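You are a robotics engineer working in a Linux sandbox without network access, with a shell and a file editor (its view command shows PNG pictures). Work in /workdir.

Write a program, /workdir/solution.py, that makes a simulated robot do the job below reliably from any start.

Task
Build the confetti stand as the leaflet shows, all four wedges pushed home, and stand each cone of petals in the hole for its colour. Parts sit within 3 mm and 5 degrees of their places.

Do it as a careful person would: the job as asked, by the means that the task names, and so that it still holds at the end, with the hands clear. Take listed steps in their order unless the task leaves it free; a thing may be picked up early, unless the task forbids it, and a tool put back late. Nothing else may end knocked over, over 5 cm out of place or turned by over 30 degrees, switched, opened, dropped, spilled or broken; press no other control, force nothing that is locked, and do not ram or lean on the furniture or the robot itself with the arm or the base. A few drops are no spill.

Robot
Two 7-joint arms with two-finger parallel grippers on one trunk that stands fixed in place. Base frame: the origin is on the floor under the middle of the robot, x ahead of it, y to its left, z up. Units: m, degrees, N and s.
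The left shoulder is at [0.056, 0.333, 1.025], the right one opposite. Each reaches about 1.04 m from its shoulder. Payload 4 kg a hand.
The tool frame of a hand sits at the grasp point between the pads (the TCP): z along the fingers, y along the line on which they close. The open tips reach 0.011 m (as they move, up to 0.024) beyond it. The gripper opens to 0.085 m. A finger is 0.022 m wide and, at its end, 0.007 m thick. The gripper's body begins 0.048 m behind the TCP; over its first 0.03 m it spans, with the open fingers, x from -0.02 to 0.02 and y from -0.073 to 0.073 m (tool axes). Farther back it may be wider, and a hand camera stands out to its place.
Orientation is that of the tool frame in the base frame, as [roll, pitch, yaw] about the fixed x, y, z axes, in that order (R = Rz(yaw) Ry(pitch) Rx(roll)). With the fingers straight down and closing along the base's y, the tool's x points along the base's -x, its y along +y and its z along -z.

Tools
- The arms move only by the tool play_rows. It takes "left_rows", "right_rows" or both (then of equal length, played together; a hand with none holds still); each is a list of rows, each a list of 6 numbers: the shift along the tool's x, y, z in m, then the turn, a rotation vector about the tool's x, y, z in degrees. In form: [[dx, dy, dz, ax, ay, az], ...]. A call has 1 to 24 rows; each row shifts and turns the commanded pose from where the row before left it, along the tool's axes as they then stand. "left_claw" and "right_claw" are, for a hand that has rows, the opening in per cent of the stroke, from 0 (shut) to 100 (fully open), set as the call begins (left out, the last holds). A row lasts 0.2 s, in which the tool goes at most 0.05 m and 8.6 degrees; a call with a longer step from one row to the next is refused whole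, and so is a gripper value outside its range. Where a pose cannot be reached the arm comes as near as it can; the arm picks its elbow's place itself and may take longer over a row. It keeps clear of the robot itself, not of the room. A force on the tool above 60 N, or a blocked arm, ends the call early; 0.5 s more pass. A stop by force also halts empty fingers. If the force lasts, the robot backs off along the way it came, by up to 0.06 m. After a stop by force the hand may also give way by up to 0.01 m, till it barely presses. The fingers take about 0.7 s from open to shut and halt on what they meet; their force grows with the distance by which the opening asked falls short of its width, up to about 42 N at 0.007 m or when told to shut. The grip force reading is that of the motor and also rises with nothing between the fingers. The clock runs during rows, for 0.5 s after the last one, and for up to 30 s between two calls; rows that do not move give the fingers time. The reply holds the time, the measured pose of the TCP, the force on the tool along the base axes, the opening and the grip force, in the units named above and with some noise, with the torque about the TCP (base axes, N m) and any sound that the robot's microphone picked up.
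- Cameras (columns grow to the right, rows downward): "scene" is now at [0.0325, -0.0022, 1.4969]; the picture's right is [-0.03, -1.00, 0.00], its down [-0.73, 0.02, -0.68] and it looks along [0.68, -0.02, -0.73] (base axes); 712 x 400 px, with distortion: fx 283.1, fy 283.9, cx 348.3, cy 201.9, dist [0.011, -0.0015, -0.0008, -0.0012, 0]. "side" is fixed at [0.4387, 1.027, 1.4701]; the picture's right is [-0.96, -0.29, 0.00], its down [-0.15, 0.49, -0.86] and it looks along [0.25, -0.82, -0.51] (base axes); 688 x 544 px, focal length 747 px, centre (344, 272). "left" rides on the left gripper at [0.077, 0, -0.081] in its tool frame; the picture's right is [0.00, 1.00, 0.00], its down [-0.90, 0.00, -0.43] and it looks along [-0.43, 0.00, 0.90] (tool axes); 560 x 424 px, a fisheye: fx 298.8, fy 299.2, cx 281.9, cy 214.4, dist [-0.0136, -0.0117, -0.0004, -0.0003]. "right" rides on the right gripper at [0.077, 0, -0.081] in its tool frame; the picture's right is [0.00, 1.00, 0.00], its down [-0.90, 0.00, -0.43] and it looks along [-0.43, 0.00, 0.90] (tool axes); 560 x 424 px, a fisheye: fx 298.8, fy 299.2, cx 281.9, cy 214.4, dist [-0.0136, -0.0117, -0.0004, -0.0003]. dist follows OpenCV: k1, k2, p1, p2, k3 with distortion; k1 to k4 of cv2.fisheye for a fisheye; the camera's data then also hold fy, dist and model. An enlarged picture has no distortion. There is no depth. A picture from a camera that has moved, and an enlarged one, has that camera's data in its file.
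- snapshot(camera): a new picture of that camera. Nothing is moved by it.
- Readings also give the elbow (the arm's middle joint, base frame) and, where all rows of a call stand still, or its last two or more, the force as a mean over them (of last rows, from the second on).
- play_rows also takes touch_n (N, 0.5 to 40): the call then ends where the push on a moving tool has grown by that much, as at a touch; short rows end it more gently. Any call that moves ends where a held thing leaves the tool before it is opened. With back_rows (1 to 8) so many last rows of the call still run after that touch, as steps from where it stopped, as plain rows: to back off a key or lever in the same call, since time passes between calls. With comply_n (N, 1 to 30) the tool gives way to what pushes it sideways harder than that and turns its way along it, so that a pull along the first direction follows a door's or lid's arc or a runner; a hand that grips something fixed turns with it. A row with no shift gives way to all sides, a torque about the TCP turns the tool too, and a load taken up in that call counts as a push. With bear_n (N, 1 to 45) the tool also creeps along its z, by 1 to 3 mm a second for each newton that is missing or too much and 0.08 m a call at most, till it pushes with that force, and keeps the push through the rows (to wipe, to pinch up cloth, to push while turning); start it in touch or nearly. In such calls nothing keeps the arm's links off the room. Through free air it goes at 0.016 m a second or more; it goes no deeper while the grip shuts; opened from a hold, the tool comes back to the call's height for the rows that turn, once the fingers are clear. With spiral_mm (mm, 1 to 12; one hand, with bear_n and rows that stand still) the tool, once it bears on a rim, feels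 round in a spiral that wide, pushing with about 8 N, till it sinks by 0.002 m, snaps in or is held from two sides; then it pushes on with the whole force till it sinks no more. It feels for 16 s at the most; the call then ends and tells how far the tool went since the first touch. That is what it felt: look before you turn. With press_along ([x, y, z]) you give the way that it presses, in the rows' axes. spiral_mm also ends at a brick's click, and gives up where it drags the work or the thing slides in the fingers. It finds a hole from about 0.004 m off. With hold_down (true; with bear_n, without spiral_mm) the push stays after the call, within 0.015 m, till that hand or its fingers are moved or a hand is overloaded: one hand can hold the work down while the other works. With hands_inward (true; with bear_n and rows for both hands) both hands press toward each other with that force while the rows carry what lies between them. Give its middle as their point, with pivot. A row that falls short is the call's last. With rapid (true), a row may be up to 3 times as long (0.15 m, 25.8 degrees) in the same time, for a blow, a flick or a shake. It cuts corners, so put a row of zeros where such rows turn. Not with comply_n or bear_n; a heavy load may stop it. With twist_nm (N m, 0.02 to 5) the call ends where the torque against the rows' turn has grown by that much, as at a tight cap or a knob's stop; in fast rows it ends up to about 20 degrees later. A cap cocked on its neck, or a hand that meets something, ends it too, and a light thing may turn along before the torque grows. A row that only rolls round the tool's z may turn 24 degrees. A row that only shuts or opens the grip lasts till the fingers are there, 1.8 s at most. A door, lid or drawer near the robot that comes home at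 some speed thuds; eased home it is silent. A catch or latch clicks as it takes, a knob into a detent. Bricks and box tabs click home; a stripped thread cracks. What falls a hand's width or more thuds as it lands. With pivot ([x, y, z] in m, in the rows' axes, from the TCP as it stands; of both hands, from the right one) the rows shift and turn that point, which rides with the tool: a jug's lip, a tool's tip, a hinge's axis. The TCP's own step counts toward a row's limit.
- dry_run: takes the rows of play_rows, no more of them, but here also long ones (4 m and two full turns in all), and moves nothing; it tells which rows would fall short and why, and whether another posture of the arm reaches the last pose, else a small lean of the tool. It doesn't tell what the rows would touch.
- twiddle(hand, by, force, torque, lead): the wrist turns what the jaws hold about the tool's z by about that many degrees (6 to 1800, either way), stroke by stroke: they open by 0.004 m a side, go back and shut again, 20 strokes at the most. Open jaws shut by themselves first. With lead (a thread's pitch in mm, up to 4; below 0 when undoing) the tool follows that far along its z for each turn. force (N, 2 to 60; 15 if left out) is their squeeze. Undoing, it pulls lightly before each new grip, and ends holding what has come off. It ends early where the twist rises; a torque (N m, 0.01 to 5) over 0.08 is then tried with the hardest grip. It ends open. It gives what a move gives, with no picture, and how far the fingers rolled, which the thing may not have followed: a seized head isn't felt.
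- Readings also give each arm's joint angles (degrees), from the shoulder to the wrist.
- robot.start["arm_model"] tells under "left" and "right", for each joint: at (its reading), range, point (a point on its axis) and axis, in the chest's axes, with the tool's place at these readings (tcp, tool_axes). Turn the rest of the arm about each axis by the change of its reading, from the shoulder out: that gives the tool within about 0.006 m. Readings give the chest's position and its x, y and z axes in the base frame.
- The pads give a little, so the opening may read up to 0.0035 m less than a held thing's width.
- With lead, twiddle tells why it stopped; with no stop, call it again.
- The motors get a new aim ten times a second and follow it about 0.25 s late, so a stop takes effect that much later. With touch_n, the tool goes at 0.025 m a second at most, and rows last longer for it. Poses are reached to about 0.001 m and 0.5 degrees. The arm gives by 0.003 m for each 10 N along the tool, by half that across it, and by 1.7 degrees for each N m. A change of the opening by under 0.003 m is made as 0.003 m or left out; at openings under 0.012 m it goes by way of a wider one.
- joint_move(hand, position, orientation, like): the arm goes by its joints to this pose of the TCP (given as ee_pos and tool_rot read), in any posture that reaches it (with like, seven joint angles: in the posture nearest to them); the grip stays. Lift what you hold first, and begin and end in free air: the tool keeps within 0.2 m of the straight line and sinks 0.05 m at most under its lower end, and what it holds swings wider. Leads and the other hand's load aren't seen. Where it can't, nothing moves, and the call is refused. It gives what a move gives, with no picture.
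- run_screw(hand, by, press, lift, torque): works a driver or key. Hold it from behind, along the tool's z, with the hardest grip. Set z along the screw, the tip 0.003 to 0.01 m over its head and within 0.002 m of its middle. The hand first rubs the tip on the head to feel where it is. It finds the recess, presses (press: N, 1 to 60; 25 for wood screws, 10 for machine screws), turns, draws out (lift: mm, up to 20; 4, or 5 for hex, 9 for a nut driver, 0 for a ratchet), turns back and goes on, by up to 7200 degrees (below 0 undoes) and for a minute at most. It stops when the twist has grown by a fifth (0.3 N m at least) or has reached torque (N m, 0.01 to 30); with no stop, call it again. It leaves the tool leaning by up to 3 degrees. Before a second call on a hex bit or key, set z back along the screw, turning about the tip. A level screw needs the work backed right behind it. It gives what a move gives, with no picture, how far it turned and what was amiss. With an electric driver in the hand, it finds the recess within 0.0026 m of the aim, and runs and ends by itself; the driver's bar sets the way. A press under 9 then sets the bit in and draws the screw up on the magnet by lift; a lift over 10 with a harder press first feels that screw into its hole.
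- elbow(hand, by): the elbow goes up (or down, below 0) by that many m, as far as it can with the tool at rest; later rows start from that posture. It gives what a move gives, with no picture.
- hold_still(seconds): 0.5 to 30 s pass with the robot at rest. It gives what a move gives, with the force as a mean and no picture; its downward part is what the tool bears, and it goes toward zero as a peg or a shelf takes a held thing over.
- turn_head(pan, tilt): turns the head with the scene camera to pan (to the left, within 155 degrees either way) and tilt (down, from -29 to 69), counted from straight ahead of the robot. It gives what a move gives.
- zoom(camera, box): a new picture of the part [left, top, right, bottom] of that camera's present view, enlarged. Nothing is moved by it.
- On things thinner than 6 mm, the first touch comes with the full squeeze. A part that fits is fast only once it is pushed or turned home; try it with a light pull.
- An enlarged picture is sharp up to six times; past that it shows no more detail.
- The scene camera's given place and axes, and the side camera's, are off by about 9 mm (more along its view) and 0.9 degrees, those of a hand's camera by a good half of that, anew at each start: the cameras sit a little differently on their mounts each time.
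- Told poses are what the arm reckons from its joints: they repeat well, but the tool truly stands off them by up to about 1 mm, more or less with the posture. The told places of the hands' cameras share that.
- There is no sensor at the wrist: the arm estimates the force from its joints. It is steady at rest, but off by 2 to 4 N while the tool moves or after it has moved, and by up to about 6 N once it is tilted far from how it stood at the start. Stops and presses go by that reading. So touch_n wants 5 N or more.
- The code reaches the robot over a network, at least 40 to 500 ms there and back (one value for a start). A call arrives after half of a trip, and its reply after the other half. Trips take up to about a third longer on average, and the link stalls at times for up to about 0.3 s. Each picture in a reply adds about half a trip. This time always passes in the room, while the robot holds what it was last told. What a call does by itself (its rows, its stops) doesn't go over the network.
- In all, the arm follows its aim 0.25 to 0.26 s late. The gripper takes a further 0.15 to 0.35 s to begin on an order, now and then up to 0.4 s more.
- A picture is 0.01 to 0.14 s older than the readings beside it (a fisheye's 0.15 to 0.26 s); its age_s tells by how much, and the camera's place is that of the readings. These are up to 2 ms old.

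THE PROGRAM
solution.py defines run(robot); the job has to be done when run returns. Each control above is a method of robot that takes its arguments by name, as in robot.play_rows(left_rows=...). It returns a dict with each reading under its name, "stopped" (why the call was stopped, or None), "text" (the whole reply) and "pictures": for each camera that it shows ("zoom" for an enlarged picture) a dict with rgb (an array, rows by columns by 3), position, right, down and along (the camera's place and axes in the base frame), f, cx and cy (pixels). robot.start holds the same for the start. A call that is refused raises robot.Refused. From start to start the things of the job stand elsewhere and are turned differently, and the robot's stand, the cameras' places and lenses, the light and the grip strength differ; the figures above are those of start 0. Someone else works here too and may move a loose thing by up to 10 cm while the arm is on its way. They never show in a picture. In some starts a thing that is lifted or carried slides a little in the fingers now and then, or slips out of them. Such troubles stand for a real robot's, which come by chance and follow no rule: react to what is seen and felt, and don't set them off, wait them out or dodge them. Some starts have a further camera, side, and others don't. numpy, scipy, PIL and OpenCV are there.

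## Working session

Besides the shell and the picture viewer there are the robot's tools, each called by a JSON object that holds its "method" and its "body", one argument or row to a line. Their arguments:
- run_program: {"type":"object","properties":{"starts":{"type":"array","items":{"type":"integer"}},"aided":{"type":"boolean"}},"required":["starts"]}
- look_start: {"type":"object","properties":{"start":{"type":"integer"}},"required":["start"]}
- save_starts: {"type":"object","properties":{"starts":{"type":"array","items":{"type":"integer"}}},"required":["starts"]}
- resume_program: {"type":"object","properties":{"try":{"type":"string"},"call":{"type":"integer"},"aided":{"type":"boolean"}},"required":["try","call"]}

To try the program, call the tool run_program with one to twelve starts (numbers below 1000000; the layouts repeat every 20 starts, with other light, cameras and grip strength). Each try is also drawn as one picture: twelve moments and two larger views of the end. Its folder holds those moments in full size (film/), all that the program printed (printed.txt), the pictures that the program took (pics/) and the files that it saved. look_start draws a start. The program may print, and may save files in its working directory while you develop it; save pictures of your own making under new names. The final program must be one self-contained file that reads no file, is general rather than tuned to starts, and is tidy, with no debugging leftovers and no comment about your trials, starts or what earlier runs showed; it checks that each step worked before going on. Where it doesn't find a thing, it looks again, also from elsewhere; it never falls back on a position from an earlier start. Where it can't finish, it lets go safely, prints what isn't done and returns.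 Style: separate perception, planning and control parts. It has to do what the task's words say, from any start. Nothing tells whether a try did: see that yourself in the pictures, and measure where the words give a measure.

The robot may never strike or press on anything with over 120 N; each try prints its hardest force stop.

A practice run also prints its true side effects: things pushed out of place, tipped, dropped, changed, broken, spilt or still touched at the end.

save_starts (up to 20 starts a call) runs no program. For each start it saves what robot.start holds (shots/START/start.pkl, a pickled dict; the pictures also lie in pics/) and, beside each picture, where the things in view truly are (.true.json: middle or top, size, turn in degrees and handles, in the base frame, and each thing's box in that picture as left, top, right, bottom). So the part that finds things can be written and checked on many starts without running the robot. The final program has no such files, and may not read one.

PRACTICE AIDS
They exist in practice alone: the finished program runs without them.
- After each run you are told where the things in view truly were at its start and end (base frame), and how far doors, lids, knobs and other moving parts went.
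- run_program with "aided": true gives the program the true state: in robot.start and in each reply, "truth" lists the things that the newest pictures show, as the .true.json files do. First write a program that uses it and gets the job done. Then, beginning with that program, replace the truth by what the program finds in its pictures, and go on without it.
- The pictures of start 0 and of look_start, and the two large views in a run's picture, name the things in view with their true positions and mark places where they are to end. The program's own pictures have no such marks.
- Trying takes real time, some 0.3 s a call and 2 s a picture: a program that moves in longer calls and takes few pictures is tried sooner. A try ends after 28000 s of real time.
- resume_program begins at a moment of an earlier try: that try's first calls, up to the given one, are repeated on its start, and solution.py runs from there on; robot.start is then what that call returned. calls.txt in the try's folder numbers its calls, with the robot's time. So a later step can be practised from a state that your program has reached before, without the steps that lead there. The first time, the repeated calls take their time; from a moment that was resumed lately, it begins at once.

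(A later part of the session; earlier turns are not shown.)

```bash
cd /workdir; wc -l dev/p[0-9]*_*.py; cut -c1-230 runs/010_start0/printed.txt | sed -n '17,50p'
```

```text
   95 dev/p0_head.py
  255 dev/p1_solids.py
  217 dev/p2_perception.py
  132 dev/p2b_finding.py
  236 dev/p3_planning.py
  156 dev/p4_control.py
  129 dev/p5_bench.py
  309 dev/p6_job.py
 1529 total
  #25 t=87 play_ l n=9  p=[411.2 -79.9 919.4] F=[ 0.8 -2.4  0.3] M=[0.26 0.11 0.93] gap=85.2/0.0 q=[  95   44   29   98   46   51 -121]  
  #27 t=91 play_ l n=15  p=[ 420.3  449.9 1081.3] F=[0.8 0.  0.2] M=[0.03 0.27 0.09] gap=85.2/0.1 q=[ 82 -39  62 108  42  74 -26]  
  #28 t=96 joint l n=0  p=[ 420.1  450.2 1080.2] F=[ 0.9 -0.4 -0.4] M=[ 0.04  0.32 -0.01] gap=85.2/0.0 q=[ -8  -4  16 107  -8  58  28]  
== the left side at call 39 t=96 real=117
  #40 t=107 play_ r n=14 {'right_claw': 37.6} p=[ 711.4 -248.5  918.7] F=[-0.5  0.4  0.5] M=[ 0.19  0.16 -0.11] gap=32.0/0.1 q=[ 31  36  26 109  -8 -11 -13]  
  MEASURE #42 ['s', 'r'] rack:0.77/557[ 0.4  0.3  0.  -0.   0.   0. ] side:0.91/566[-1.1  0.3  0.2  0.  -0.   0. ] side:0.93/550[-1.   0.1  0.1 -0.  -0.  -0. ] offl[0. 0. 0.] offr[ 0.2 -0.7 -0.6]
  #43 t=109 play_ r n=3  p=[ 725.  -248.6  900.4] F=[-0.3  0.   0. ] M=[ 0.31  0.2  -0.09] gap=32.0/0.0 q=[ 29  40  24 108  -7 -13 -14]  
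  #44 t=111 play_ r n=10 {'touch_n': 9} p=[ 745.7 -249.9  873.2] F=[-0.2  0.4  0.6] M=[ 0.01  0.18 -0.03] gap=32.0/0.2 q=[ 26  44  22 104  -6 -15 -14]  
  #45 t=113 play_ r n=1 {'right_claw': 0.0} p=[ 745.7 -249.8  873.4] F=[-0.1  0.5  1. ] M=[ 0.01  0.1  -0.05] gap=8.8/41.9 q=[ 26  44  22 104  -6 -15 -14]  
  #46 t=114 play_ r n=6  p=[ 746.1 -249.4  903.5] F=[-0.5  1.  -0.4] M=[ 0.15  0.35 -0.27] gap=8.8/41.5 q=[ 27  41  23 104  -6 -10 -14]  
  #47 t=120 play_ r n=23  p=[782.4 116.9 905.4] F=[0.1 0.9 0.1] M=[ 0.07  0.31 -0.21] gap=8.8/41.4 q=[ 61  68  53  54 -21  31 -37]  
  #48 t=123 play_ l n=12  p=[697.7 253.8 936. ] F=[-0.3 -0.6 -1.8] M=[-0.03  0.22  0.49] gap=85.2/0.0 q=[-16  42  -7  82 -49  51 101]  
  MEASURE #51 ['s', 'r', 'l'] side:1.00/186[ 1.6  0.3  1.4  0.1 -0.1  0.1] base:0.77/254 offl[-0.1  0.6  1.6] offr[ 1.2 -0.6  0.5]
  misplacement side [ 1.63  1.71 13.59] [ 1.5  1.  13.1  0.3 -0.3  0.4]
  #52 t=126 play_ r n=7  p=[781.5 116.  891.8] F=[ 0.  -0.4 -1.5] M=[ 0.2   0.13 -0.14] gap=8.8/41.6 q=[ 61  69  53  54 -21  31 -38]  
  MEASURE #55 ['s', 'r', 'l'] side:0.98/195 base:0.90/262 offl[-0.   0.4  1.2] offr[ 1.1 -0.4  0.4]
  misplacement side [1.2  0.53 0.74] [-1.1 -0.4 -0.2 -0.   0.4 -0.1]
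  #56 t=129 play_ r n=12 {'touch_n': 6} p=[781.5 116.7 875.4] F=[-1.6 -1.1  3.8] M=[ 0.25  0.11 -0.11] gap=8.8/42.2 q=[ 61  70  53  54 -21  30 -39]  
  #57 t=131 play_ r n=1 {'right_claw': 37.6} p=[781.2 116.8 875.2] F=[-0.2 -0.6  1. ] M=[0.39 0.11 0.02] gap=31.6/0.1 q=[ 61  70  53  54 -21  29 -39]  
  #58 t=133 play_ r n=7  p=[746.8 116.3 917.9] F=[-0.3  1.7  0.5] M=[ 0.11  0.21 -0.2 ] gap=31.6/0.1 q=[ 66  64  54  60 -19  31 -39]  
  MEASURE #61 ['s', 'r', 'l'] base:0.91/731[-0.4 -0.7  0.  -0.  -0.  -0.1] side:0.90/626[-1.9 -0.3  0.5 -0.1  0.1 -0.1] offl[0.2 0.2 0.1] offr[ 0.2 -0.2  0.1]
  misplacement side [1.92 0.42 0.58] [-1.9 -0.3  0.5 -0.1  0.1 -0.1]
== the right side at call 61 t=133 real=165
  #62 t=138 play_ r n=21 {'right_claw': 37.6} p=[ 706.6 -307.9  916.7] F=[-1.1  1.2  0.7] M=[-0.05  0.06 -0.06] gap=31.6/0.1 q=[ 19  34  19 112   6 -14 -18]  
  MEASURE #64 ['s', 'r'] rack:0.89/615 side:0.89/604 offl[0.2 0.2 0.1] offr[ 0.  -0.6 -0.4]
  #65 t=140 play_ r n=3  p=[ 719.9 -307.8  899.6] F=[-1.2  0.9  0.4] M=[ 0.13 -0.03 -0.13] gap=31.6/0.1 q=[ 18  38  19 110   5 -16 -19]  
  #66 t=142 play_ r n=10 {'touch_n': 9} p=[ 739.8 -310.3  874.4] F=[-0.4  1.1  0.7] M=[0.06 0.23 0.03] gap=31.6/0.0 q=[ 16  42  17 107   6 -17 -19]  
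  #67 t=144 play_ r n=1 {'right_claw': 0.0} p=[ 739.9 -310.3  874.8] F=[-0.3  1.1  1. ] M=[0.04 0.12 0.01] gap=8.8/41.7 q=[ 16  42  17 107   6 -17 -19]  
  #68 t=146 play_ r n=6  p=[ 739.8 -310.2  904.4] F=[-1.5  1.9 -1.4] M=[-0.02  0.15 -0.4 ] gap=8.8/41.4 q=[ 16  38  17 106   6 -13 -19]  
  #69 t=150 play_ r n=17  p=[ 782.6 -154.3  905. ] F=[-0.2  2.5 -1.3] M=[ 0.03  0.01 -0.28] gap=8.8/42.0 q=[ 35  46  26  91  -5  -2 -20]  
  #70 t=153 play_ l n=15  p=[707.8 -32.9 831.6] F=[-0.1 -4.4 -2.4] M=[0.12 0.6  0.74] gap=85.2/0.1 q=[  -5   64  -36   87 -100   16  154]  
  MEASURE #73 ['s', 'r', 'l'] side:0.90/527[ 1.1  0.3 -0.9  0.3 -0.1  0.1] base:0.80/451[ 0.3  0.6  0.1  0.   0.  -0. ] offl[-0.   0.  -1.2] offr[ 1.2 -1.1 -1.3]
  misplacement side [1.16 1.31 9.63] [ 1.1 -0.9  9.4  0.1 -0.2 -0. ]
  #74 t=156 play_ r n=6  p=[ 782.  -153.1  895.3] F=[-0.4  0.7 -0.6] M=[ 0.11  0.24 -0.18] gap=8.8/41.7 q=[ 35  47  26  92  -5  -3 -20]  
```

View /workdir/runs/010_start0/m0077.jpg

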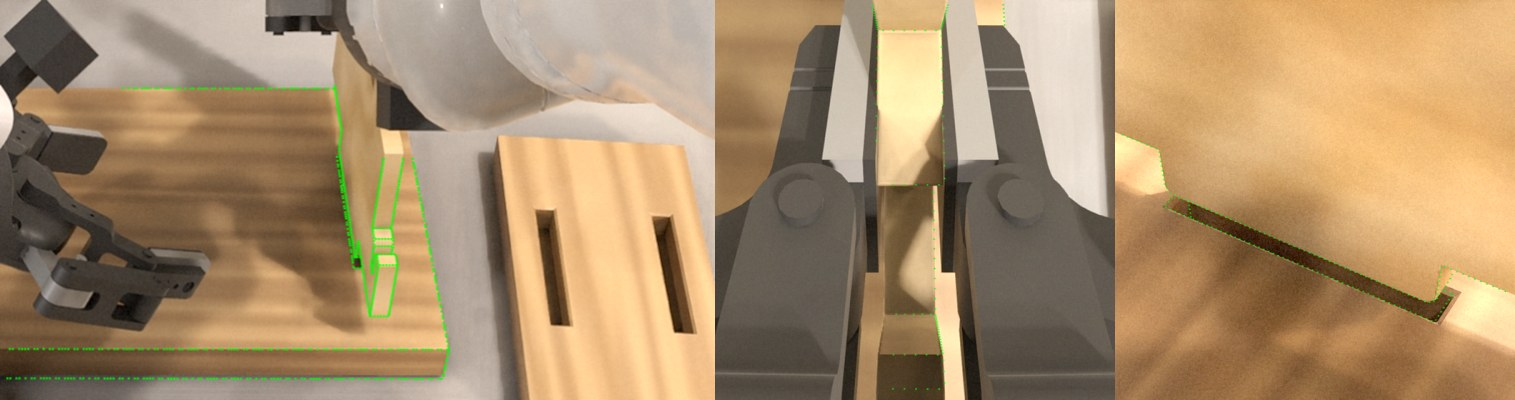

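```bash
cd /workdir/dev && ls && wc -l p*.py dev_tail.py build.sh && cat build.sh && cat p0_head.py p1_solids.py
```

```text
build.sh
cal004.pkl
dev_tail.py
e1.py
e2.py
e3.py
e4.py
e5.py
explib.py
g1.py
ik1.py
kin.py
m1.py
m2.py
m3.py
m4.py
m5.py
m6.py
m7.py
mk.sh
mont.py
off.py
p0_head.py
p1_solids.py
p2_perception.py
p2b_finding.py
p3_planning.py
p4_control.py
p5_bench.py
p6_job.py
reach.py
t1.py
t2.py
t3.py
t4.py
t5.py
t6.py
t_hand.py
tools.py
   95 p0_head.py
  255 p1_solids.py
  217 p2_perception.py
  132 p2b_finding.py
  236 p3_planning.py
  156 p4_control.py
  129 p5_bench.py
  309 p6_job.py
   75 dev_tail.py
    6 build.sh
 1610 total
#!/bin/bash
# build.sh final | build.sh [RESUME] [STOP] [experiment file]
cd /workdir/dev
if [ "$1" = final ]; then cat $(ls p[0-9]*_*.py | LC_ALL=C sort) > ../solution.py; exit; fi
{ cat $(ls p[0-9]*_*.py | LC_ALL=C sort); echo; echo "RESUME, STOP, VERBOSE, DUMP, EXPERIMENT = '$1', '$2', 1, ${DUMP:-0}, None"; cat dev_tail.py; [ -n "$3" ] && cat $3; } > ../solution.py
python3 -m pyflakes ../solution.py 2>/dev/null | head; python3 -c "import ast;ast.parse(open('../solution.py').read())"
"""Builds the confetti stand from its leaflet and fills it with the cones of petals.

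The file has five parts: geometry, models of the things, perception, planning and control,
followed by the steps of the job. Lengths are in metres unless a name or a comment says mm.
"""
import itertools

import cv2
import numpy as np
from scipy.spatial import ConvexHull
from scipy.spatial.distance import cdist
from scipy.spatial.transform import Rotation

MM = 0.001


# ======================================================================================
# Geometry
# ======================================================================================

def pose(rotation=None, position=(0, 0, 0)):
    T = np.eye(4)
    if rotation is not None:
        T[:3, :3] = rotation
    T[:3, 3] = position
    return T


def shift(x=0.0, y=0.0, z=0.0):
    return pose(None, (x, y, z))


def rot(vector):
    return cv2.Rodrigues(np.asarray(vector, float))[0]


def rotvec(rotation):
    return Rotation.from_matrix(rotation).as_rotvec()


def rot_x(degrees):
    return rot([np.radians(degrees), 0, 0])


def rot_y(degrees):
    return rot([0, np.radians(degrees), 0])


def rot_z(degrees):
    return rot([0, 0, np.radians(degrees)])


def inverse(T):
    return np.linalg.inv(T)


def apply(T, points):
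    return np.asarray(points, float) @ T[:3, :3].T + T[:3, 3]


def nudge(six):
    """The pose made of a shift and a rotation vector."""
    return pose(rot(six[3:]), six[:3])


def flat(x, y, z, yaw):
    return pose(rot_z(yaw), (x, y, z))


def yaw_of(T):
    return np.degrees(np.arctan2(T[1, 0], T[0, 0]))


def wrap(degrees):
    return (degrees + 180) % 360 - 180


def unit(v):
    return v / np.maximum(np.linalg.norm(v, axis=-1, keepdims=True), 1e-12)


def apart(A, B):
    """Distance and angle (degrees) between two poses."""
    return np.linalg.norm(A[:3, 3] - B[:3, 3]), np.degrees(np.linalg.norm(rotvec(A[:3, :3].T @ B[:3, :3])))


def blend(A, B, share):
    turn = rotvec(A[:3, :3].T @ B[:3, :3])
    return pose(A[:3, :3] @ rot(turn * share), A[:3, 3] + (B[:3, 3] - A[:3, 3]) * share)


def pointing(yaw, lean, roll=0.0):
    """Tool orientation: fingers down, leaning toward the heading yaw, camera on the upper side."""
    return rot_z(yaw) @ rot_y(-lean) @ np.diag([1.0, -1.0, -1.0]) @ rot_z(roll)



# ======================================================================================
# Models of the things
# ======================================================================================

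class Plate:
    """A flat outline with holes (mm), drawn out between two levels along the third axis (by names, or as rows)."""

    def __init__(self, outline, levels, axes="xyz", holes=()):
        self.loops = [self._wound(outline, 1)] + [self._wound(hole, -1) for hole in holes]
        self.levels = np.array(levels) * MM
        self.frame = np.eye(3)[["xyz".index(axis) for axis in axes]] if isinstance(axes, str) else axes
        self.starts = np.vstack(self.loops)
        self.runs = np.vstack([np.roll(loop, -1, 0) - loop for loop in self.loops])
        self.corners = np.vstack([np.c_[self.loops[0], np.full(len(self.loops[0]), level)]
                                  for level in self.levels]) @ self.frame

    @staticmethod
    def _wound(points, sense):
        loop = np.array(points, float) * MM
        area = np.sum(loop[:, 0] * np.roll(loop[:, 1], -1) - loop[:, 1] * np.roll(loop[:, 0], -1))
        return loop if area * sense > 0 else loop[::-1]

    def edges(self):
        """Yields each edge as its two ends and the normals of its two faces."""
        for loop in self.loops:
            ahead = np.roll(loop, -1, 0)
            runs = unit(ahead - loop)
            walls = np.c_[runs[:, 1], -runs[:, 0], np.zeros(len(loop))]
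            for i in range(len(loop)):
                for level, cap in zip(self.levels, (-1.0, 1.0)):
                    yield np.array([[*loop[i], level], [*ahead[i], level], walls[i], [0, 0, cap]]) @ self.frame
                if walls[i] @ walls[i - 1] < 0.9:
                    yield np.array([[*loop[i], self.levels[0]], [*loop[i], self.levels[1]],
                                    walls[i], walls[i - 1]]) @ self.frame

    def hides(self, points, eye):
        """Whether the plate lies between each point and the eye."""
        points, eye = points @ self.frame.T, self.frame @ eye
        rays = eye - points
        depth = np.where(np.abs(rays[:, 2:]) < 1e-9, 1e-9, rays[:, 2:])
        cuts = np.clip(np.sort((self.levels - points[:, 2:]) / depth, axis=1), 0, 1)
        near = points[:, :2] + cuts[:, :1] * rays[:, :2]
        far = points[:, :2] + cuts[:, 1:] * rays[:, :2]
        close = (cuts[:, 1] > cuts[:, 0]) & np.all(np.maximum(near, far) >= self.starts.min(0), 1) \
            & np.all(np.minimum(near, far) <= self.starts.max(0), 1)
        offset = self.starts - near[close, None]
        run = (far - near)[close, None] + 1e-9
        det = run[..., 0] * self.runs[:, 1] - run[..., 1] * self.runs[:, 0] + 1e-30
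        on_ray = (offset[..., 0] * self.runs[:, 1] - offset[..., 1] * self.runs[:, 0]) / det
        on_edge = (offset[..., 0] * run[..., 1] - offset[..., 1] * run[..., 0]) / det
        crossed = (on_edge >= 0) & (on_edge < 1) & (on_ray > 0)
        hidden = np.zeros(len(points), bool)
        hidden[close] = (crossed & (on_ray < 1)).any(1) | (crossed.sum(1) % 2 == 1)
        return hidden


class Hull:
    """The convex body around some points (mm)."""

    def __init__(self, points):
        self.corners = np.array(points, float) * MM
        self.hull = ConvexHull(self.corners)
        self.planes = np.unique(self.hull.equations.round(9), axis=0)

    def edges(self):
        normals = self.hull.equations[:, :3]
        for i, neighbours in enumerate(self.hull.neighbors):
            for k, j in enumerate(neighbours):
                if j > i and normals[i] @ normals[j] < 0.999:
                    yield np.vstack([self.corners[np.delete(self.hull.simplices[i], k)], normals[i], normals[j]])

    def hides(self, points, eye):
        outside = points @ self.planes[:, :3].T + self.planes[:, 3]
        rate = (eye - points) @ self.planes[:, :3].T + 1e-15
        cut = -outside / rate
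        enters = np.where(rate < 0, cut, 0).max(1)
        leaves = np.where(rate > 0, cut, 1).min(1)
        return np.maximum(enters, 0) < np.minimum(leaves, 1)


class Shape:
    """A rigid body: solids with points along their edges to see it by, and blocks to keep clear of.

    A block is (x range, y range, z range, radius of its upright edges) in mm; left out, each solid gives one.
    """

    def __init__(self, solids, blocks=None, spacing=1.5, keep=None):
        self.solids = solids
        every = np.vstack([solid.corners for solid in solids])
        self.corners = np.array(list(itertools.product(*zip(every.min(0), every.max(0)))))
        self.middle = self.corners.mean(0)
        self.radius = np.linalg.norm(self.corners[0] - self.middle)
        samples = []
        for start, end, face_a, face_b in itertools.chain(*(solid.edges() for solid in solids)):
            count = max(1, round(np.linalg.norm(end - start) / (spacing * MM)))
            samples += [[start + (end - start) * (i + 0.5) / count, unit(end - start), face_a, face_b]
                        for i in range(count)]
        samples = np.array(samples)
        if keep is not None:
            samples = samples[keep(*samples[:, 0].T / MM)]
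        samples = samples[np.argsort(np.arange(len(samples)) * 0.618034 % 1)]  # any leading share is spread evenly
        self.points, self.tangents, self.face_a, self.face_b = samples.transpose(1, 0, 2)
        self.spacing = spacing * MM
        blocks = blocks or [(*zip(solid.corners.min(0) / MM, solid.corners.max(0) / MM), 0) for solid in solids]
        spans = np.array([block[:3] for block in blocks], float) * MM
        self.block_middles, self.block_halves = spans.mean(2), (spans[..., 1] - spans[..., 0]) / 2
        self.block_rounding = np.array([block[3] for block in blocks]) * MM

    def hides(self, T, points, eye):
        """Whether the body, standing at T, lies between each point and the eye."""
        local = inverse(T)
        points, eye = apply(local, points), apply(local, eye)
        rays = unit(points - eye)
        near = np.linalg.norm(np.cross(rays, self.middle - eye), axis=1) < self.radius
        hidden = np.zeros(len(points), bool)
        if near.any():
            hidden[near] = np.any([solid.hides(points[near], eye) for solid in self.solids], axis=0)
        return hidden

    def skin(self):
        """Points spread over the body, for keeping it clear of others while it is carried."""
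        return self.points[:max(40, int(len(self.points) * self.spacing / 0.012))]


class Thing:
    """A body somewhere in the room."""

    def __init__(self, name, shape, T):
        self.name, self.shape, self.T = name, shape, T

    @property
    def middle(self):
        return apply(self.T, self.shape.middle)

    @property
    def corners(self):
        return apply(self.T, self.shape.corners)


def box(x, y, z):
    return Hull(list(itertools.product(x, y, z)))


def rectangle(u, v, half_u, half_v):
    return [(u - half_u, v - half_v), (u + half_u, v - half_v), (u + half_u, v + half_v), (u - half_u, v + half_v)]


def circle(u, v, radius, count=32):
    angles = np.arange(count) * 2 * np.pi / count
    return list(zip(u + radius * np.cos(angles), v + radius * np.sin(angles)))


def bevelled(u, half, start, end, bevel, at_start):
    """A notch (bevelled where it starts) or a tab (bevelled where it ends) on an edge that runs along u."""
    way = np.sign(end - start)
    if at_start:
        flank = [(half + bevel[0], start), (half, start + way * bevel[1]), (half, end)]
    else:
        flank = [(half, start), (half, end - way * bevel[1]), (half - bevel[0], end)]
    return [(u - du, v) for du, v in flank] + [(u + du, v) for du, v in flank[::-1]]


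# The kit, in mm. The stand's frame sits on top of the base: x to the back, y along the shelves.
TABLE = 0.74
SPAN = 135                                           # from the middle to each side
TIERS = {"lower": (-34, 86), "upper": (31, 126)}     # a tab's x and the shoulder under it
SHELF_THICKNESS, TAB_HEIGHT, TENON_DEPTH = 9, 29, 14
RAIL_NOTCH, SIGN_NOTCH = (-78, 20), (78, 169.4)      # x and floor of the notches in a side
NOTCH_DEPTH, BOARD_NOTCH_DEPTH = 16, 10
HOLES = [96, 48, 0, -48, -96]                        # along a shelf, from left to right as the robot sees it
CONE_PROUD = 24.5                                    # a cone's rim over the board that holds it
TRAY_SPOTS = [(72 * i - 108, 72 * j) for i in range(3) for j in (1, 0, -1)] + [(108, 0)]


def make_side():
    (low_x, low_z), (up_x, up_z) = TIERS["lower"], TIERS["upper"]
    outline = [(-90, 0), (-90, 36), *bevelled(RAIL_NOTCH[0], 3, 36, RAIL_NOTCH[1], (2, 3), True), (-66, 36),
               (-66, low_z), *bevelled(low_x, 12, low_z, low_z + TAB_HEIGHT, (3, 3), False), (-0.8, low_z),
               (-0.8, up_z), *bevelled(up_x, 12, up_z, up_z + TAB_HEIGHT, (3, 3), False), (66.2, up_z),
               (66.2, 185), *bevelled(SIGN_NOTCH[0], 3, 185, SIGN_NOTCH[1], (2, 3), True), (90, 185),
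               (90, 0), *bevelled(0, 40, 0, -TENON_DEPTH, (2, 2), False)[::-1]]
    holes = [rectangle(x, z + 13.7, 4.5, 5) for x, z in TIERS.values()]
    steps = [((-90, 90), 36), ((-66, 90), low_z), ((-1, 90), up_z), ((66, 90), 185),
             *(((x - 12, x + 12), z + TAB_HEIGHT) for x, z in TIERS.values())]
    return Shape([Plate(outline, (-4.5, 4.5), "xzy", holes)], [(x, (-4.5, 4.5), (0, top), 0) for x, top in steps])


def make_board(height):
    notches = [point for y in (-SPAN, SPAN) for point in bevelled(y, 5, 0, BOARD_NOTCH_DEPTH, (2, 3), True)]
    return Shape([Plate([(-155, 0), *notches, (155, 0), (155, height), (-155, height)], (-2.5, 2.5), "yzx")])


BASE = Shape([Plate(rectangle(0, 0, 95, 170), (-22, 0), holes=[rectangle(0, y, 41, 5.4) for y in (-SPAN, SPAN)])])
SIDE = make_side()
RAIL, SIGN = make_board(30), make_board(52)
SHELF = Shape([Plate(rectangle(0, 0, 28, 170), (-SHELF_THICKNESS, 0),
                     holes=[circle(0, y, 16.5) for y in HOLES] + [rectangle(0, y, 12.7, 5.2) for y in (-SPAN, SPAN)])])
WEDGE = Shape([box((-7.7, 7.7), (-11.8, 0), (0, 14.6)),
               Hull([(x * sign, y, z) for x, y, *levels in ((4, 0, 0, 8.4), (4, 14, 0, 8), (2.6, 18.1, 1.2, 6.4))
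                     for sign in (-1, 1) for z in levels])], spacing=0.5)
CONE = Shape([Hull([(*point, 0) for point in circle(0, 0, 20.8)] + [(*point, -110) for point in circle(0, 0, 1.5)])],
             [((-r, r), (-r, r), z, r) for r, z in ((21, (-12, 0)), (19, (-40, -12)), (14, (-110, -40)))],
             spacing=1.4, keep=lambda x, y, z: z > -105)
RACK = Shape([box((-95, 95), (-50, 50), (0, 20))])
HOLDER = Shape([box((-40, 40), (-165, 165), (0, 14))])
CARRIER = Shape([box((-65, 65), (-150, 150), (0, 6)), *(box((-65, 65), (y - 6, y + 6), (6, 14)) for y in (-120, 120))])
TRAY = Shape([Plate(rectangle(0, 0, 138, 100.5), (86, 92)), box((-138, -132), (-100.5, 100.5), (0, 86)),
              box((132, 138), (-100.5, 100.5), (0, 86)), box((-138, 138), (-100.5, 100.5), (0, 5))],
             [((-138, 138), (-100.5, 100.5), (0, 92), 0)])

# The leaflet leans back on its foot. Its last panel shows the stand from above, here with the panel's middle and scale.
SHEET_AXES = np.array([[0, -1, 0], [0, 0, 1], [-1, 0, 0]]) @ rot_y(30).T
PLAN_MIDDLE, PLAN_SCALE = np.array([100.6, 45.2]), 0.361
LEAFLET = Shape([Plate(rectangle(0, 150, 210, 150), (-0.2, 0), SHEET_AXES,
                       [rectangle(*PLAN_MIDDLE, 170 * PLAN_SCALE, 95 * PLAN_SCALE),
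                        *(rectangle(u, v, 49.8, 43) for u in (-151, -50.3, 50.3, 151) for v in (138.5, 226))])],
                [((25 * k, 165), (-210, 210), (-7, 44 * (k + 1)), 0) for k in range(6)], spacing=4)

# How the kit is laid out: each carrier, its height over the table, its usual heading, and the parts on it.
KIT = {
    "carrier": (CARRIER, 0, 0, [("shelf", SHELF, shift(x * MM, 0, 0.023)) for x in (-43, 43)]),
    "base": (BASE, 0.022, 0, []),
    "rack": (RACK, 0, 0, [("side", SIDE, shift(0, y * MM, 0.020)) for y in (30, -30)]),
    "holder": (HOLDER, 0, -90, [("rail", RAIL, shift(-0.025, 0, 0.006)), ("sign", SIGN, shift(0.025, 0, 0.006))]),
    "tray": (TRAY, 0, 0, [("cone", CONE, shift(x * MM, y * MM, (92 + CONE_PROUD) * MM)) for x, y in TRAY_SPOTS]),
    "leaflet": (LEAFLET, 0.007, 0, []),
}


def fingertip(gap):
    """How far the fingers reach beyond the TCP at that opening."""
    return np.sqrt(0.0575 ** 2 - (gap / 2 - 0.0057) ** 2) - 0.0335


def hand_spheres(gap):
    """The gripper at that opening as spheres (x, y, z, radius) in the tool frame."""
    half, tip = gap / MM / 2, fingertip(gap) / MM
    knuckle = np.array([half + 7.5, tip - 44])
    swing = np.arctan2(knuckle[1] + 77.5, knuckle[0] - 13.2) - np.arctan2(44, 37) - 0.12
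    crank = np.array([30.6 + 31.7 * np.cos(swing), -83.5 + 31.7 * np.sin(swing)])
    heel = knuckle + (18, -6.5)
    links = [((half + 3.5, tip - 3.5), (half + 3.5, tip - 34), 3.5, (-7.5, 0, 7.5)),
             ((half + 8, tip - 13), (half + 8, tip - 36), 4, (-5, 5)),
             ((half + 10, tip - 40), heel, 7, (-7, 7)),
             (knuckle, (13.2, -77.5), 6.5, (-13, 0, 13)),
             (heel, crank, 7, (-7, 7)),
             (crank, (30.6, -83.5), 8, (-7, 7))]
    spheres = [(x, side * y, z, radius) for start, end, radius, across in links for x in across for side in (-1, 1)
               for y, z in np.linspace(start, end, 1 + round(np.hypot(*np.subtract(end, start)) / (1.3 * radius)))]
    spheres += [(0, y, -68, 20) for y in (-20, 0, 20)] + [(0, 0, z, 44) for z in range(-108, -310, -25)]
    spheres += [(-44, y, z, 18) for y in (-6, 6) for z in (-90, -106)] + [(52, 0, -105, 12)]
    spheres += [(82, y, -97, 22) for y in (-8, 8)] + [(55, y, -149, 25) for y in (-25, 0, 25)]
    return np.array(spheres) * MM
```

```bash
cd /workdir/dev && cat p2_perception.py p2b_finding.py
```

```text
# ======================================================================================
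# Perception: pictures, and fitting models to their edges
# ======================================================================================

def camera_pose(picture):
    axes = np.array([picture[key] for key in ("right", "down", "along")]).T
    return pose(Rotation.from_matrix(axes).as_matrix(), picture["position"])


def sight_lengths(eye, rays, spheres):
    """How far each ray from the eye goes before one of the spheres blocks it."""
    middles = spheres[:, :3] - eye
    slack = np.sum(middles ** 2, 1) - (spheres[:, 3] + MM) ** 2
    along = rays @ middles[slack > 0].T
    return np.where(along > np.sqrt(slack[slack > 0]), along, np.inf).min(1, initial=np.inf)


class View:
    """An enlarged picture, the place of its camera, and how far it sees past the robot."""
    CELL, BORDER, DIRECTIONS = 6, 5, 8

    def __init__(self, camera, picture, mount, robot_spheres):
        self.camera, self.rgb = camera, picture["rgb"]
        self.told = camera_pose(picture)
        self.T = self.told @ mount
        self.f, self.centre = picture["f"], np.array([picture["cx"], picture["cy"]]) - 0.5
        self.size = np.array(self.rgb.shape[1::-1])
        cells = np.stack(np.meshgrid(*(np.arange(self.CELL / 2, n + self.CELL, self.CELL) for n in self.size)), -1)
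        lengths = sight_lengths(self.T[:3, 3], self.rays(cells.reshape(-1, 2)), robot_spheres)
        self.sight = cv2.erode(lengths.reshape(cells.shape[:2]).astype(np.float32), np.ones((3, 3)))
        self.cache = {}

    def rays(self, pixels):
        return unit(np.c_[(pixels - self.centre) / self.f, np.ones(len(pixels))]) @ self.T[:3, :3].T

    def project(self, points):
        local = apply(inverse(self.T), points)
        return local[..., :2] / np.maximum(local[..., 2:], MM) * self.f + self.centre

    def range(self, points):
        return np.linalg.norm(points - self.T[:3, 3], axis=-1)

    def shows(self, points):
        """Whether each point is in the picture and not behind the robot."""
        pixels = self.project(points)
        inside = np.all((pixels > self.BORDER) & (pixels < self.size - 1 - self.BORDER), 1)
        cells = (np.clip(pixels, 0, self.size - 1) // self.CELL).astype(int)
        return inside & (self.range(points) < self.sight[cells[:, 1], cells[:, 0]])

    def sample(self, pixels, blur=1):
        """The colours at an array of rows of pixels."""
        if blur not in self.cache:
            self.cache[blur] = cv2.GaussianBlur(self.rgb.astype(np.float32), (0, 0), 0.7 * blur)
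        return cv2.remap(self.cache[blur], pixels.astype(np.float32), None, cv2.INTER_LINEAR,
                         borderMode=cv2.BORDER_REPLICATE)

    def nearness(self, tolerance):
        """By direction, row and column: the nearness to an edge that runs that way, less what chance gives."""
        if ("nearness", tolerance) not in self.cache:
            image = cv2.GaussianBlur(np.log(self.rgb.astype(np.float32) + 25), (0, 0), 1.0) * 1000
            dx, dy = cv2.Sobel(image, -1, 1, 0), cv2.Sobel(image, -1, 0, 1)
            strongest = np.argmax(dx ** 2 + dy ** 2, 2)[..., None]
            dx, dy = (np.take_along_axis(d, strongest, 2)[..., 0] for d in (dx, dy))
            floor = max(160.0, 2.5 * np.median(np.hypot(dx, dy)))
            edges = cv2.Canny(dx.astype(np.int16), dy.astype(np.int16), floor, 1.8 * floor, L2gradient=True) > 0
            turns = np.arctan2(dx, -dy) / np.pi * self.DIRECTIONS
            maps = []
            for k in range(self.DIRECTIONS):
                alike = np.abs((turns - k + self.DIRECTIONS / 2) % self.DIRECTIONS - self.DIRECTIONS / 2) < 0.9
                distance = cv2.distanceTransform((~(edges & alike)).astype(np.uint8), cv2.DIST_L2, 3)
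                near = np.exp(-0.5 * np.minimum(distance / tolerance, 10) ** 2)
                maps.append(near - 0.8 * cv2.blur(near, (12 * tolerance,) * 2))
            self.cache["nearness", tolerance] = np.pad(maps, ((0, 0), (1, 1), (1, 1)))
        return self.cache["nearness", tolerance]


def visible_edges(view, thing, scenery, limit):
    """Points on the thing's edges that the view should show (thing's frame), their pixels and their directions."""
    shape = thing.shape
    to_eye = unit(apply(inverse(thing.T), view.T[:3, 3]) - shape.points)
    a, b = np.sum(to_eye * shape.face_a, 1), np.sum(to_eye * shape.face_b, 1)
    sharp = np.sum(shape.face_a * shape.face_b, 1) < 0.9
    chosen = np.flatnonzero(np.where(sharp, np.maximum(a, b) > 0.05, a * b < 0))
    chosen = chosen[view.shows(apply(thing.T, shape.points[chosen]))][:limit]
    lifted = apply(thing.T, shape.points[chosen] + unit(shape.face_a[chosen] + shape.face_b[chosen]) * 0.3 * MM)
    for other in scenery:
        if len(chosen):
            clear = ~other.shape.hides(other.T, lifted, view.T[:3, 3])
            chosen, lifted = chosen[clear], lifted[clear]
    points = shape.points[chosen]
    pixels = view.project(apply(thing.T, points))
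    return points, pixels, unit(view.project(apply(thing.T, points + shape.tangents[chosen] * 0.1 * MM)) - pixels)


class Match:
    """The edges that a view shows within some reach of a thing's model, each as a plane through the camera."""

    def __init__(self, view, thing, scenery, reach):
        self.view, self.thing = view, thing
        self.points, pixels, runs = visible_edges(view, thing, scenery, 400)
        self.count = len(self.points)
        if not self.count:
            return
        self.pixel = np.median(view.range(apply(thing.T, self.points))) / view.f
        self.noise = np.hypot(0.3 * self.pixel, 0.12 * MM)
        width = max(reach / self.pixel, 2.5)
        stride = int(2 ** max(0, np.ceil(np.log2(width / 12))))
        steps = np.arange(-round(width / stride) - 2, round(width / stride) + 3) * stride
        across = np.c_[-runs[:, 1], runs[:, 0]]
        lines = pixels[:, None] + steps[:, None] * across[:, None]
        profiles = np.mean([view.sample(lines + k * stride * runs[:, None], stride) for k in range(-2, 3)], 0)
        slopes = np.linalg.norm(profiles[:, 2:] - profiles[:, :-2], axis=2) \
            / (np.linalg.norm(profiles.mean(1), axis=1, keepdims=True) + 40)
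        inner = slopes[:, 1:-1]
        peaks = np.where((inner >= slopes[:, :-2]) & (inner >= slopes[:, 2:]), inner, 0)
        best = np.argmax(np.sqrt(peaks) * np.exp(-0.5 * (steps[2:-2] / (0.7 * width)) ** 2), 1)
        before, at, after = (slopes[np.arange(self.count), best + k] for k in range(3))
        fine = np.clip(0.5 * (before - after) / np.minimum(before - 2 * at + after, -1e-9), -1, 1)
        found = pixels + (steps[2:-2][best] + fine * stride)[:, None] * across
        self.planes = unit(np.c_[across, -np.sum(across * (found - view.centre), 1) / view.f])
        self.strength = np.clip((peaks[np.arange(self.count), best] - 0.015) / 0.045, 0, 1)

    def misses(self):
        return np.sum(apply(inverse(self.view.T) @ self.thing.T, self.points) * self.planes, 1)

    def hits(self):
        return np.sum(np.minimum(2 * self.strength, 1) * (np.abs(self.misses()) < 2.5 * self.noise))


class Freedom:
    """A way in which things or views may move together in a fit.

    The spread is what is expected along and about the axes of the frame (mm and degrees; 0 locks an axis).
    The frame is anything with a pose T; left out, each item moves in its own.
    """

    def __init__(self, items, spread, frame=None):
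        self.items, self.frame, self.moved = list(items), frame, np.eye(4)
        self.expect(spread)

    def expect(self, spread):
        self.spread = np.r_[np.array(spread[:3]) * MM, np.radians(spread[3:])]

    def used(self):
        """How far it has moved, counted in spreads."""
        return np.r_[self.moved[:3, 3], rotvec(self.moved[:3, :3])] / np.where(self.spread > 0, self.spread, np.inf)

    def slopes(self, match):
        """How the misses of a match change with each of the six axes."""
        slopes = np.zeros((match.count, 6))
        for item, sign in ((match.thing, 1), (match.view, -1)):
            if item in self.items:
                to_frame = inverse((self.frame or item).T)
                normals = match.planes @ (to_frame @ match.view.T)[:3, :3].T
                slopes += sign * np.c_[normals, np.cross(apply(to_frame @ match.thing.T, match.points), normals)]
        return slopes * self.spread

    def move(self, change):
        self.moved = self.moved @ change
        for item, frame in [(item, (self.frame or item).T) for item in self.items]:
            item.T = frame @ change @ inverse(frame) @ item.T


def adjust(views, things, freedoms, scenery, reaches=(4, 2.5, 1.5, 0.8)):
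    """Moves the freedoms till the things' edges lie on those in the views, looking ever less far (mm) for them.

    Returns for each thing the share of its edge points that lie on an edge, and how many are in sight.
    """
    scenery = list(dict.fromkeys([*things, *scenery]))
    matches = []
    for reach in reaches:
        matches = [Match(view, thing, scenery, reach * MM) for view in views for thing in things]
        matches = [match for match in matches if match.count]
        for _ in range(3 if freedoms else 0):
            curvature = np.eye(6 * len(freedoms))
            pull = -np.concatenate([freedom.used() for freedom in freedoms])
            for match in matches:
                misses = match.misses()
                slopes = np.hstack([freedom.slopes(match) for freedom in freedoms])
                trust = 1 / (1 + (misses / max(0.5 * reach * MM, 2.5 * match.noise)) ** 2) ** 2
                weights = match.strength * trust * min(0.3, 40 / match.count) / match.noise ** 2
                curvature += slopes.T @ (slopes * weights[:, None])
                pull -= slopes.T @ (weights * misses)
            for freedom, step in zip(freedoms, np.linalg.solve(curvature, pull).reshape(-1, 6)):
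                freedom.move(nudge(step * freedom.spread))
    counts = {thing: sum(match.count for match in matches if match.thing is thing) for thing in things}
    return {thing: (sum(match.hits() for match in matches if match.thing is thing) / max(count, 1), count)
            for thing, count in counts.items()}


def search(views, things, frame, span, turn, tolerance, scenery=()):
    """Tries the things all over the xy plane of a frame and turned about its z, as far as span (m) and turn (degrees).

    Returns the best moves with their scores, the best first.
    """
    line = np.linspace(-span, span, 2 * round(span / tolerance) + 1)
    offsets = np.array([(x, y, 0) for x in line for y in line]) @ frame[:3, :3].T
    radius = max(np.linalg.norm(thing.corners - frame[:3, 3], axis=1).max() for thing in things)
    found = []
    for angle in np.linspace(-turn, turn, 2 * round(np.radians(turn) * radius / (1.6 * tolerance)) + 1):
        move = frame @ pose(rot_z(angle)) @ inverse(frame)
        turned = [Thing(thing.name, thing.shape, move @ thing.T) for thing in things]
        total, count = np.zeros(len(offsets)), 0
        for view in views:
            nearness = view.nearness(max(1, round(0.7 * tolerance * view.f / view.range(frame[:3, 3]))))
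            for thing in turned:
                points, _, runs = visible_edges(view, thing, [*turned, *scenery], max(30, 240 // len(things)))
                ways = np.round(np.arctan2(runs[:, 1], runs[:, 0]) / np.pi * view.DIRECTIONS).astype(int)
                pixels = view.project(apply(thing.T, points) + offsets[:, None])
                pixels = np.clip(pixels + 1.5, 0, view.size + 1).astype(int)
                total += nearness[ways % view.DIRECTIONS, pixels[..., 1], pixels[..., 0]].sum(1)
                count += len(points)
        best = np.argmax(total)
        found.append((total[best] / (count + 20), pose(None, offsets[best]) @ move))
    return sorted(found, key=lambda entry: -entry[0])


# ======================================================================================
# Perception: finding the things
# ======================================================================================

ON_TABLE = (20, 20, 0.3, 0.05, 0.05, 8)              # spreads for Freedom
ARM_ERROR = (0.6, 0.6, 0.6, 0.07, 0.07, 0.07)
TABLE_SPOTS = [(x, y) for x in (0.64, 0.94) for y in (-0.45, -0.15, 0.15, 0.45)]


def move_all(things, move):
    for thing in things:
        thing.T = move @ thing.T


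def overall(support):
    """The share of all edge points in sight that lie on an edge."""
    return sum(share * count for share, count in support.values()) / (sum(count for _, count in support.values()) + 20)


def locate(views, things, spots, span, turn, tolerance, scenery=(), spread=ON_TABLE):
    """Moves things that stand together to where the views show them, if the first is within span of one of the spots.

    Returns the share of their edges that the views bear out there.
    """
    frames, found = [thing.T for thing in things], []

    def put(move):
        for thing, T in zip(things, frames):
            thing.T = move @ T

    for spot in spots:
        to_spot = shift(*(np.asarray(spot)[:2] - frames[0][:2, 3]))
        put(to_spot)
        centre = shift(*things[0].T[:3, 3])
        found += [(score, move @ to_spot) for score, move in search(views, things, centre, span, turn, tolerance, scenery)]
    tried = []
    for _, move in sorted(found, key=lambda entry: -entry[0]):
        gaps = [apart(move @ frames[0], other @ frames[0]) for _, other in tried]
        if len(tried) < 4 and all(distance > 2.5 * tolerance or angle > 25 for distance, angle in gaps):
            put(move)
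            centre, size = shift(*things[0].T[:3, 3]), things[0].shape.radius
            move_all(things, search(views, things, centre, 1.2 * tolerance, np.degrees(1.6 * tolerance / size),
                                    0.3 * tolerance, scenery)[0][1])
            support = adjust(views, things, [Freedom(things, spread, things[0])], scenery,
                             np.array([0.6, 0.4, 0.25, 0.15]) * tolerance / MM)
            tried.append((overall(support), things[0].T @ inverse(frames[0])))
    share, move = max(tried, key=lambda entry: entry[0])
    put(move)
    return share


def calibrate(views, groups, scenery):
    """Finds how each camera sits on its mount from views of the same groups of things, which it places as well."""
    things = [thing for group in groups for thing in group]
    for view in views:
        view.T = view.told
    stations = [Freedom([view], (20, 20, 20, 2, 2, 2)) for view in views]
    for view, station in zip(views, stations):
        for span, turn, tolerance in ((0.042, 3, 0.006), (0.008, 1.5, 0.002)):
            move = search([view], things, shift(*things[0].T[:3, 3]), span, turn, tolerance, scenery)[0][1]
            station.move(inverse(view.T) @ inverse(move) @ view.T)
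        adjust([view], things, [station], scenery, (7, 5, 3.5, 2.5, 1.5))
        station.expect(np.array(ARM_ERROR) / (20 if view.camera == "scene" else 1))
    mounts = {view.camera: np.eye(4) for view in views}
    for _ in range(2):
        cameras = {camera: Freedom([view for view in views if view.camera == camera], (10, 10, 10, 1, 1, 1))
                   for camera in mounts}
        places = [Freedom(group, (30, 30, 0, 0, 0, 3), group[0]) for group in groups]
        play = [Freedom([thing], (0.4, 0.4, 0.1, 0, 0, 0.15)) for group in groups for thing in group[1:]]
        support = adjust(views, things, [*cameras.values(), *stations, *places, *play], scenery, (2.5, 1.5, 0.8))
        mounts = {camera: mounts[camera] @ freedom.moved for camera, freedom in cameras.items()}
        for view in views:
            view.T = view.told @ mounts[view.camera]
        stations = [Freedom([view], ARM_ERROR) for view in views if view.camera != "scene"]
    return mounts, overall(support)


def wedge_spots(view, scenery):
    """The middles of the small red-brown patches on the free table top, the likeliest first."""
    cell = 1.5 * MM
    xs, ys = np.meshgrid(np.arange(0.48, 1.05, cell), np.arange(-0.57, 0.57, cell))
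    points = np.stack([xs, ys, np.full_like(xs, TABLE + 0.007)], -1)
    pixels = view.project(points).astype(np.float32)
    taken = np.zeros(view.rgb.shape[:2], np.uint8)
    for thing in scenery:
        cv2.fillConvexPoly(taken, cv2.convexHull(view.project(thing.corners).round().astype(np.int32)), 1)
    free = view.shows(points.reshape(-1, 3)).reshape(xs.shape) & (cv2.remap(taken, pixels, None, cv2.INTER_NEAREST) == 0)
    colours = np.log(view.sample(pixels) + 12)
    redness = colours[..., 0] - colours[..., 1]
    patch = free & (redness > np.median(redness[free]) + 0.18)
    patch = cv2.morphologyEx(patch.astype(np.uint8), cv2.MORPH_OPEN, np.ones((4, 4)))
    count, labels = cv2.connectedComponents(patch)
    areas = np.bincount(labels.ravel()) * (cell / MM) ** 2
    oddness = np.abs(np.log(areas / 520))
    return [points[labels == k].mean(0) for k in np.argsort(oddness) if k and oddness[k] < 1.2]


def mean_colour(view, T, radius, scenery):
    """The colour of a disc in the xy plane of T, or None where the view doesn't show it."""
    disc = apply(T, [(*point, 0) for share in (0.3, 0.65, 1) for point in circle(0, 0, radius * share, 16)])
    if not view.shows(disc).all() or any(thing.shape.hides(thing.T, disc, view.T[:3, 3]).any() for thing in scenery):
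        return None
    return view.sample(view.project(disc)[None])[0].mean(0)


def sort_colours(colours):
    """Names each colour red, pink or white by how pale it is among the others; None if they don't fall into three."""
    if any(colour is None for colour in colours):
        return None
    paleness = np.array([colour[1] / colour[0] for colour in colours])
    ordered = np.sort(paleness)
    gaps = np.diff(ordered)
    widest = np.argsort(-gaps)
    if gaps[widest[1]] < 1.5 * gaps[widest[2]]:
        return None
    return [("red", "pink", "white")[np.sum(value > ordered[widest[:2]])] for value in paleness]


def read_leaflet(view, leaflet, scenery):
    """The colour that the leaflet's view from above gives for each hole, by (tier, y)."""
    holes = [(tier, y) for tier in TIERS for y in HOLES]
    spots = [np.r_[PLAN_MIDDLE + PLAN_SCALE * np.array([-y, TIERS[tier][0]]), 1] * MM for tier, y in holes]
    names = sort_colours([mean_colour(view, leaflet.T @ pose(SHEET_AXES.T) @ shift(*spot), 0.005, scenery)
                          for spot in spots])
    return names and dict(zip(holes, names))


def read_cones(view, cones):
    names = sort_colours([mean_colour(view, cone.T, 0.012, []) for cone in cones])
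    return names and dict(zip(cones, names))
```

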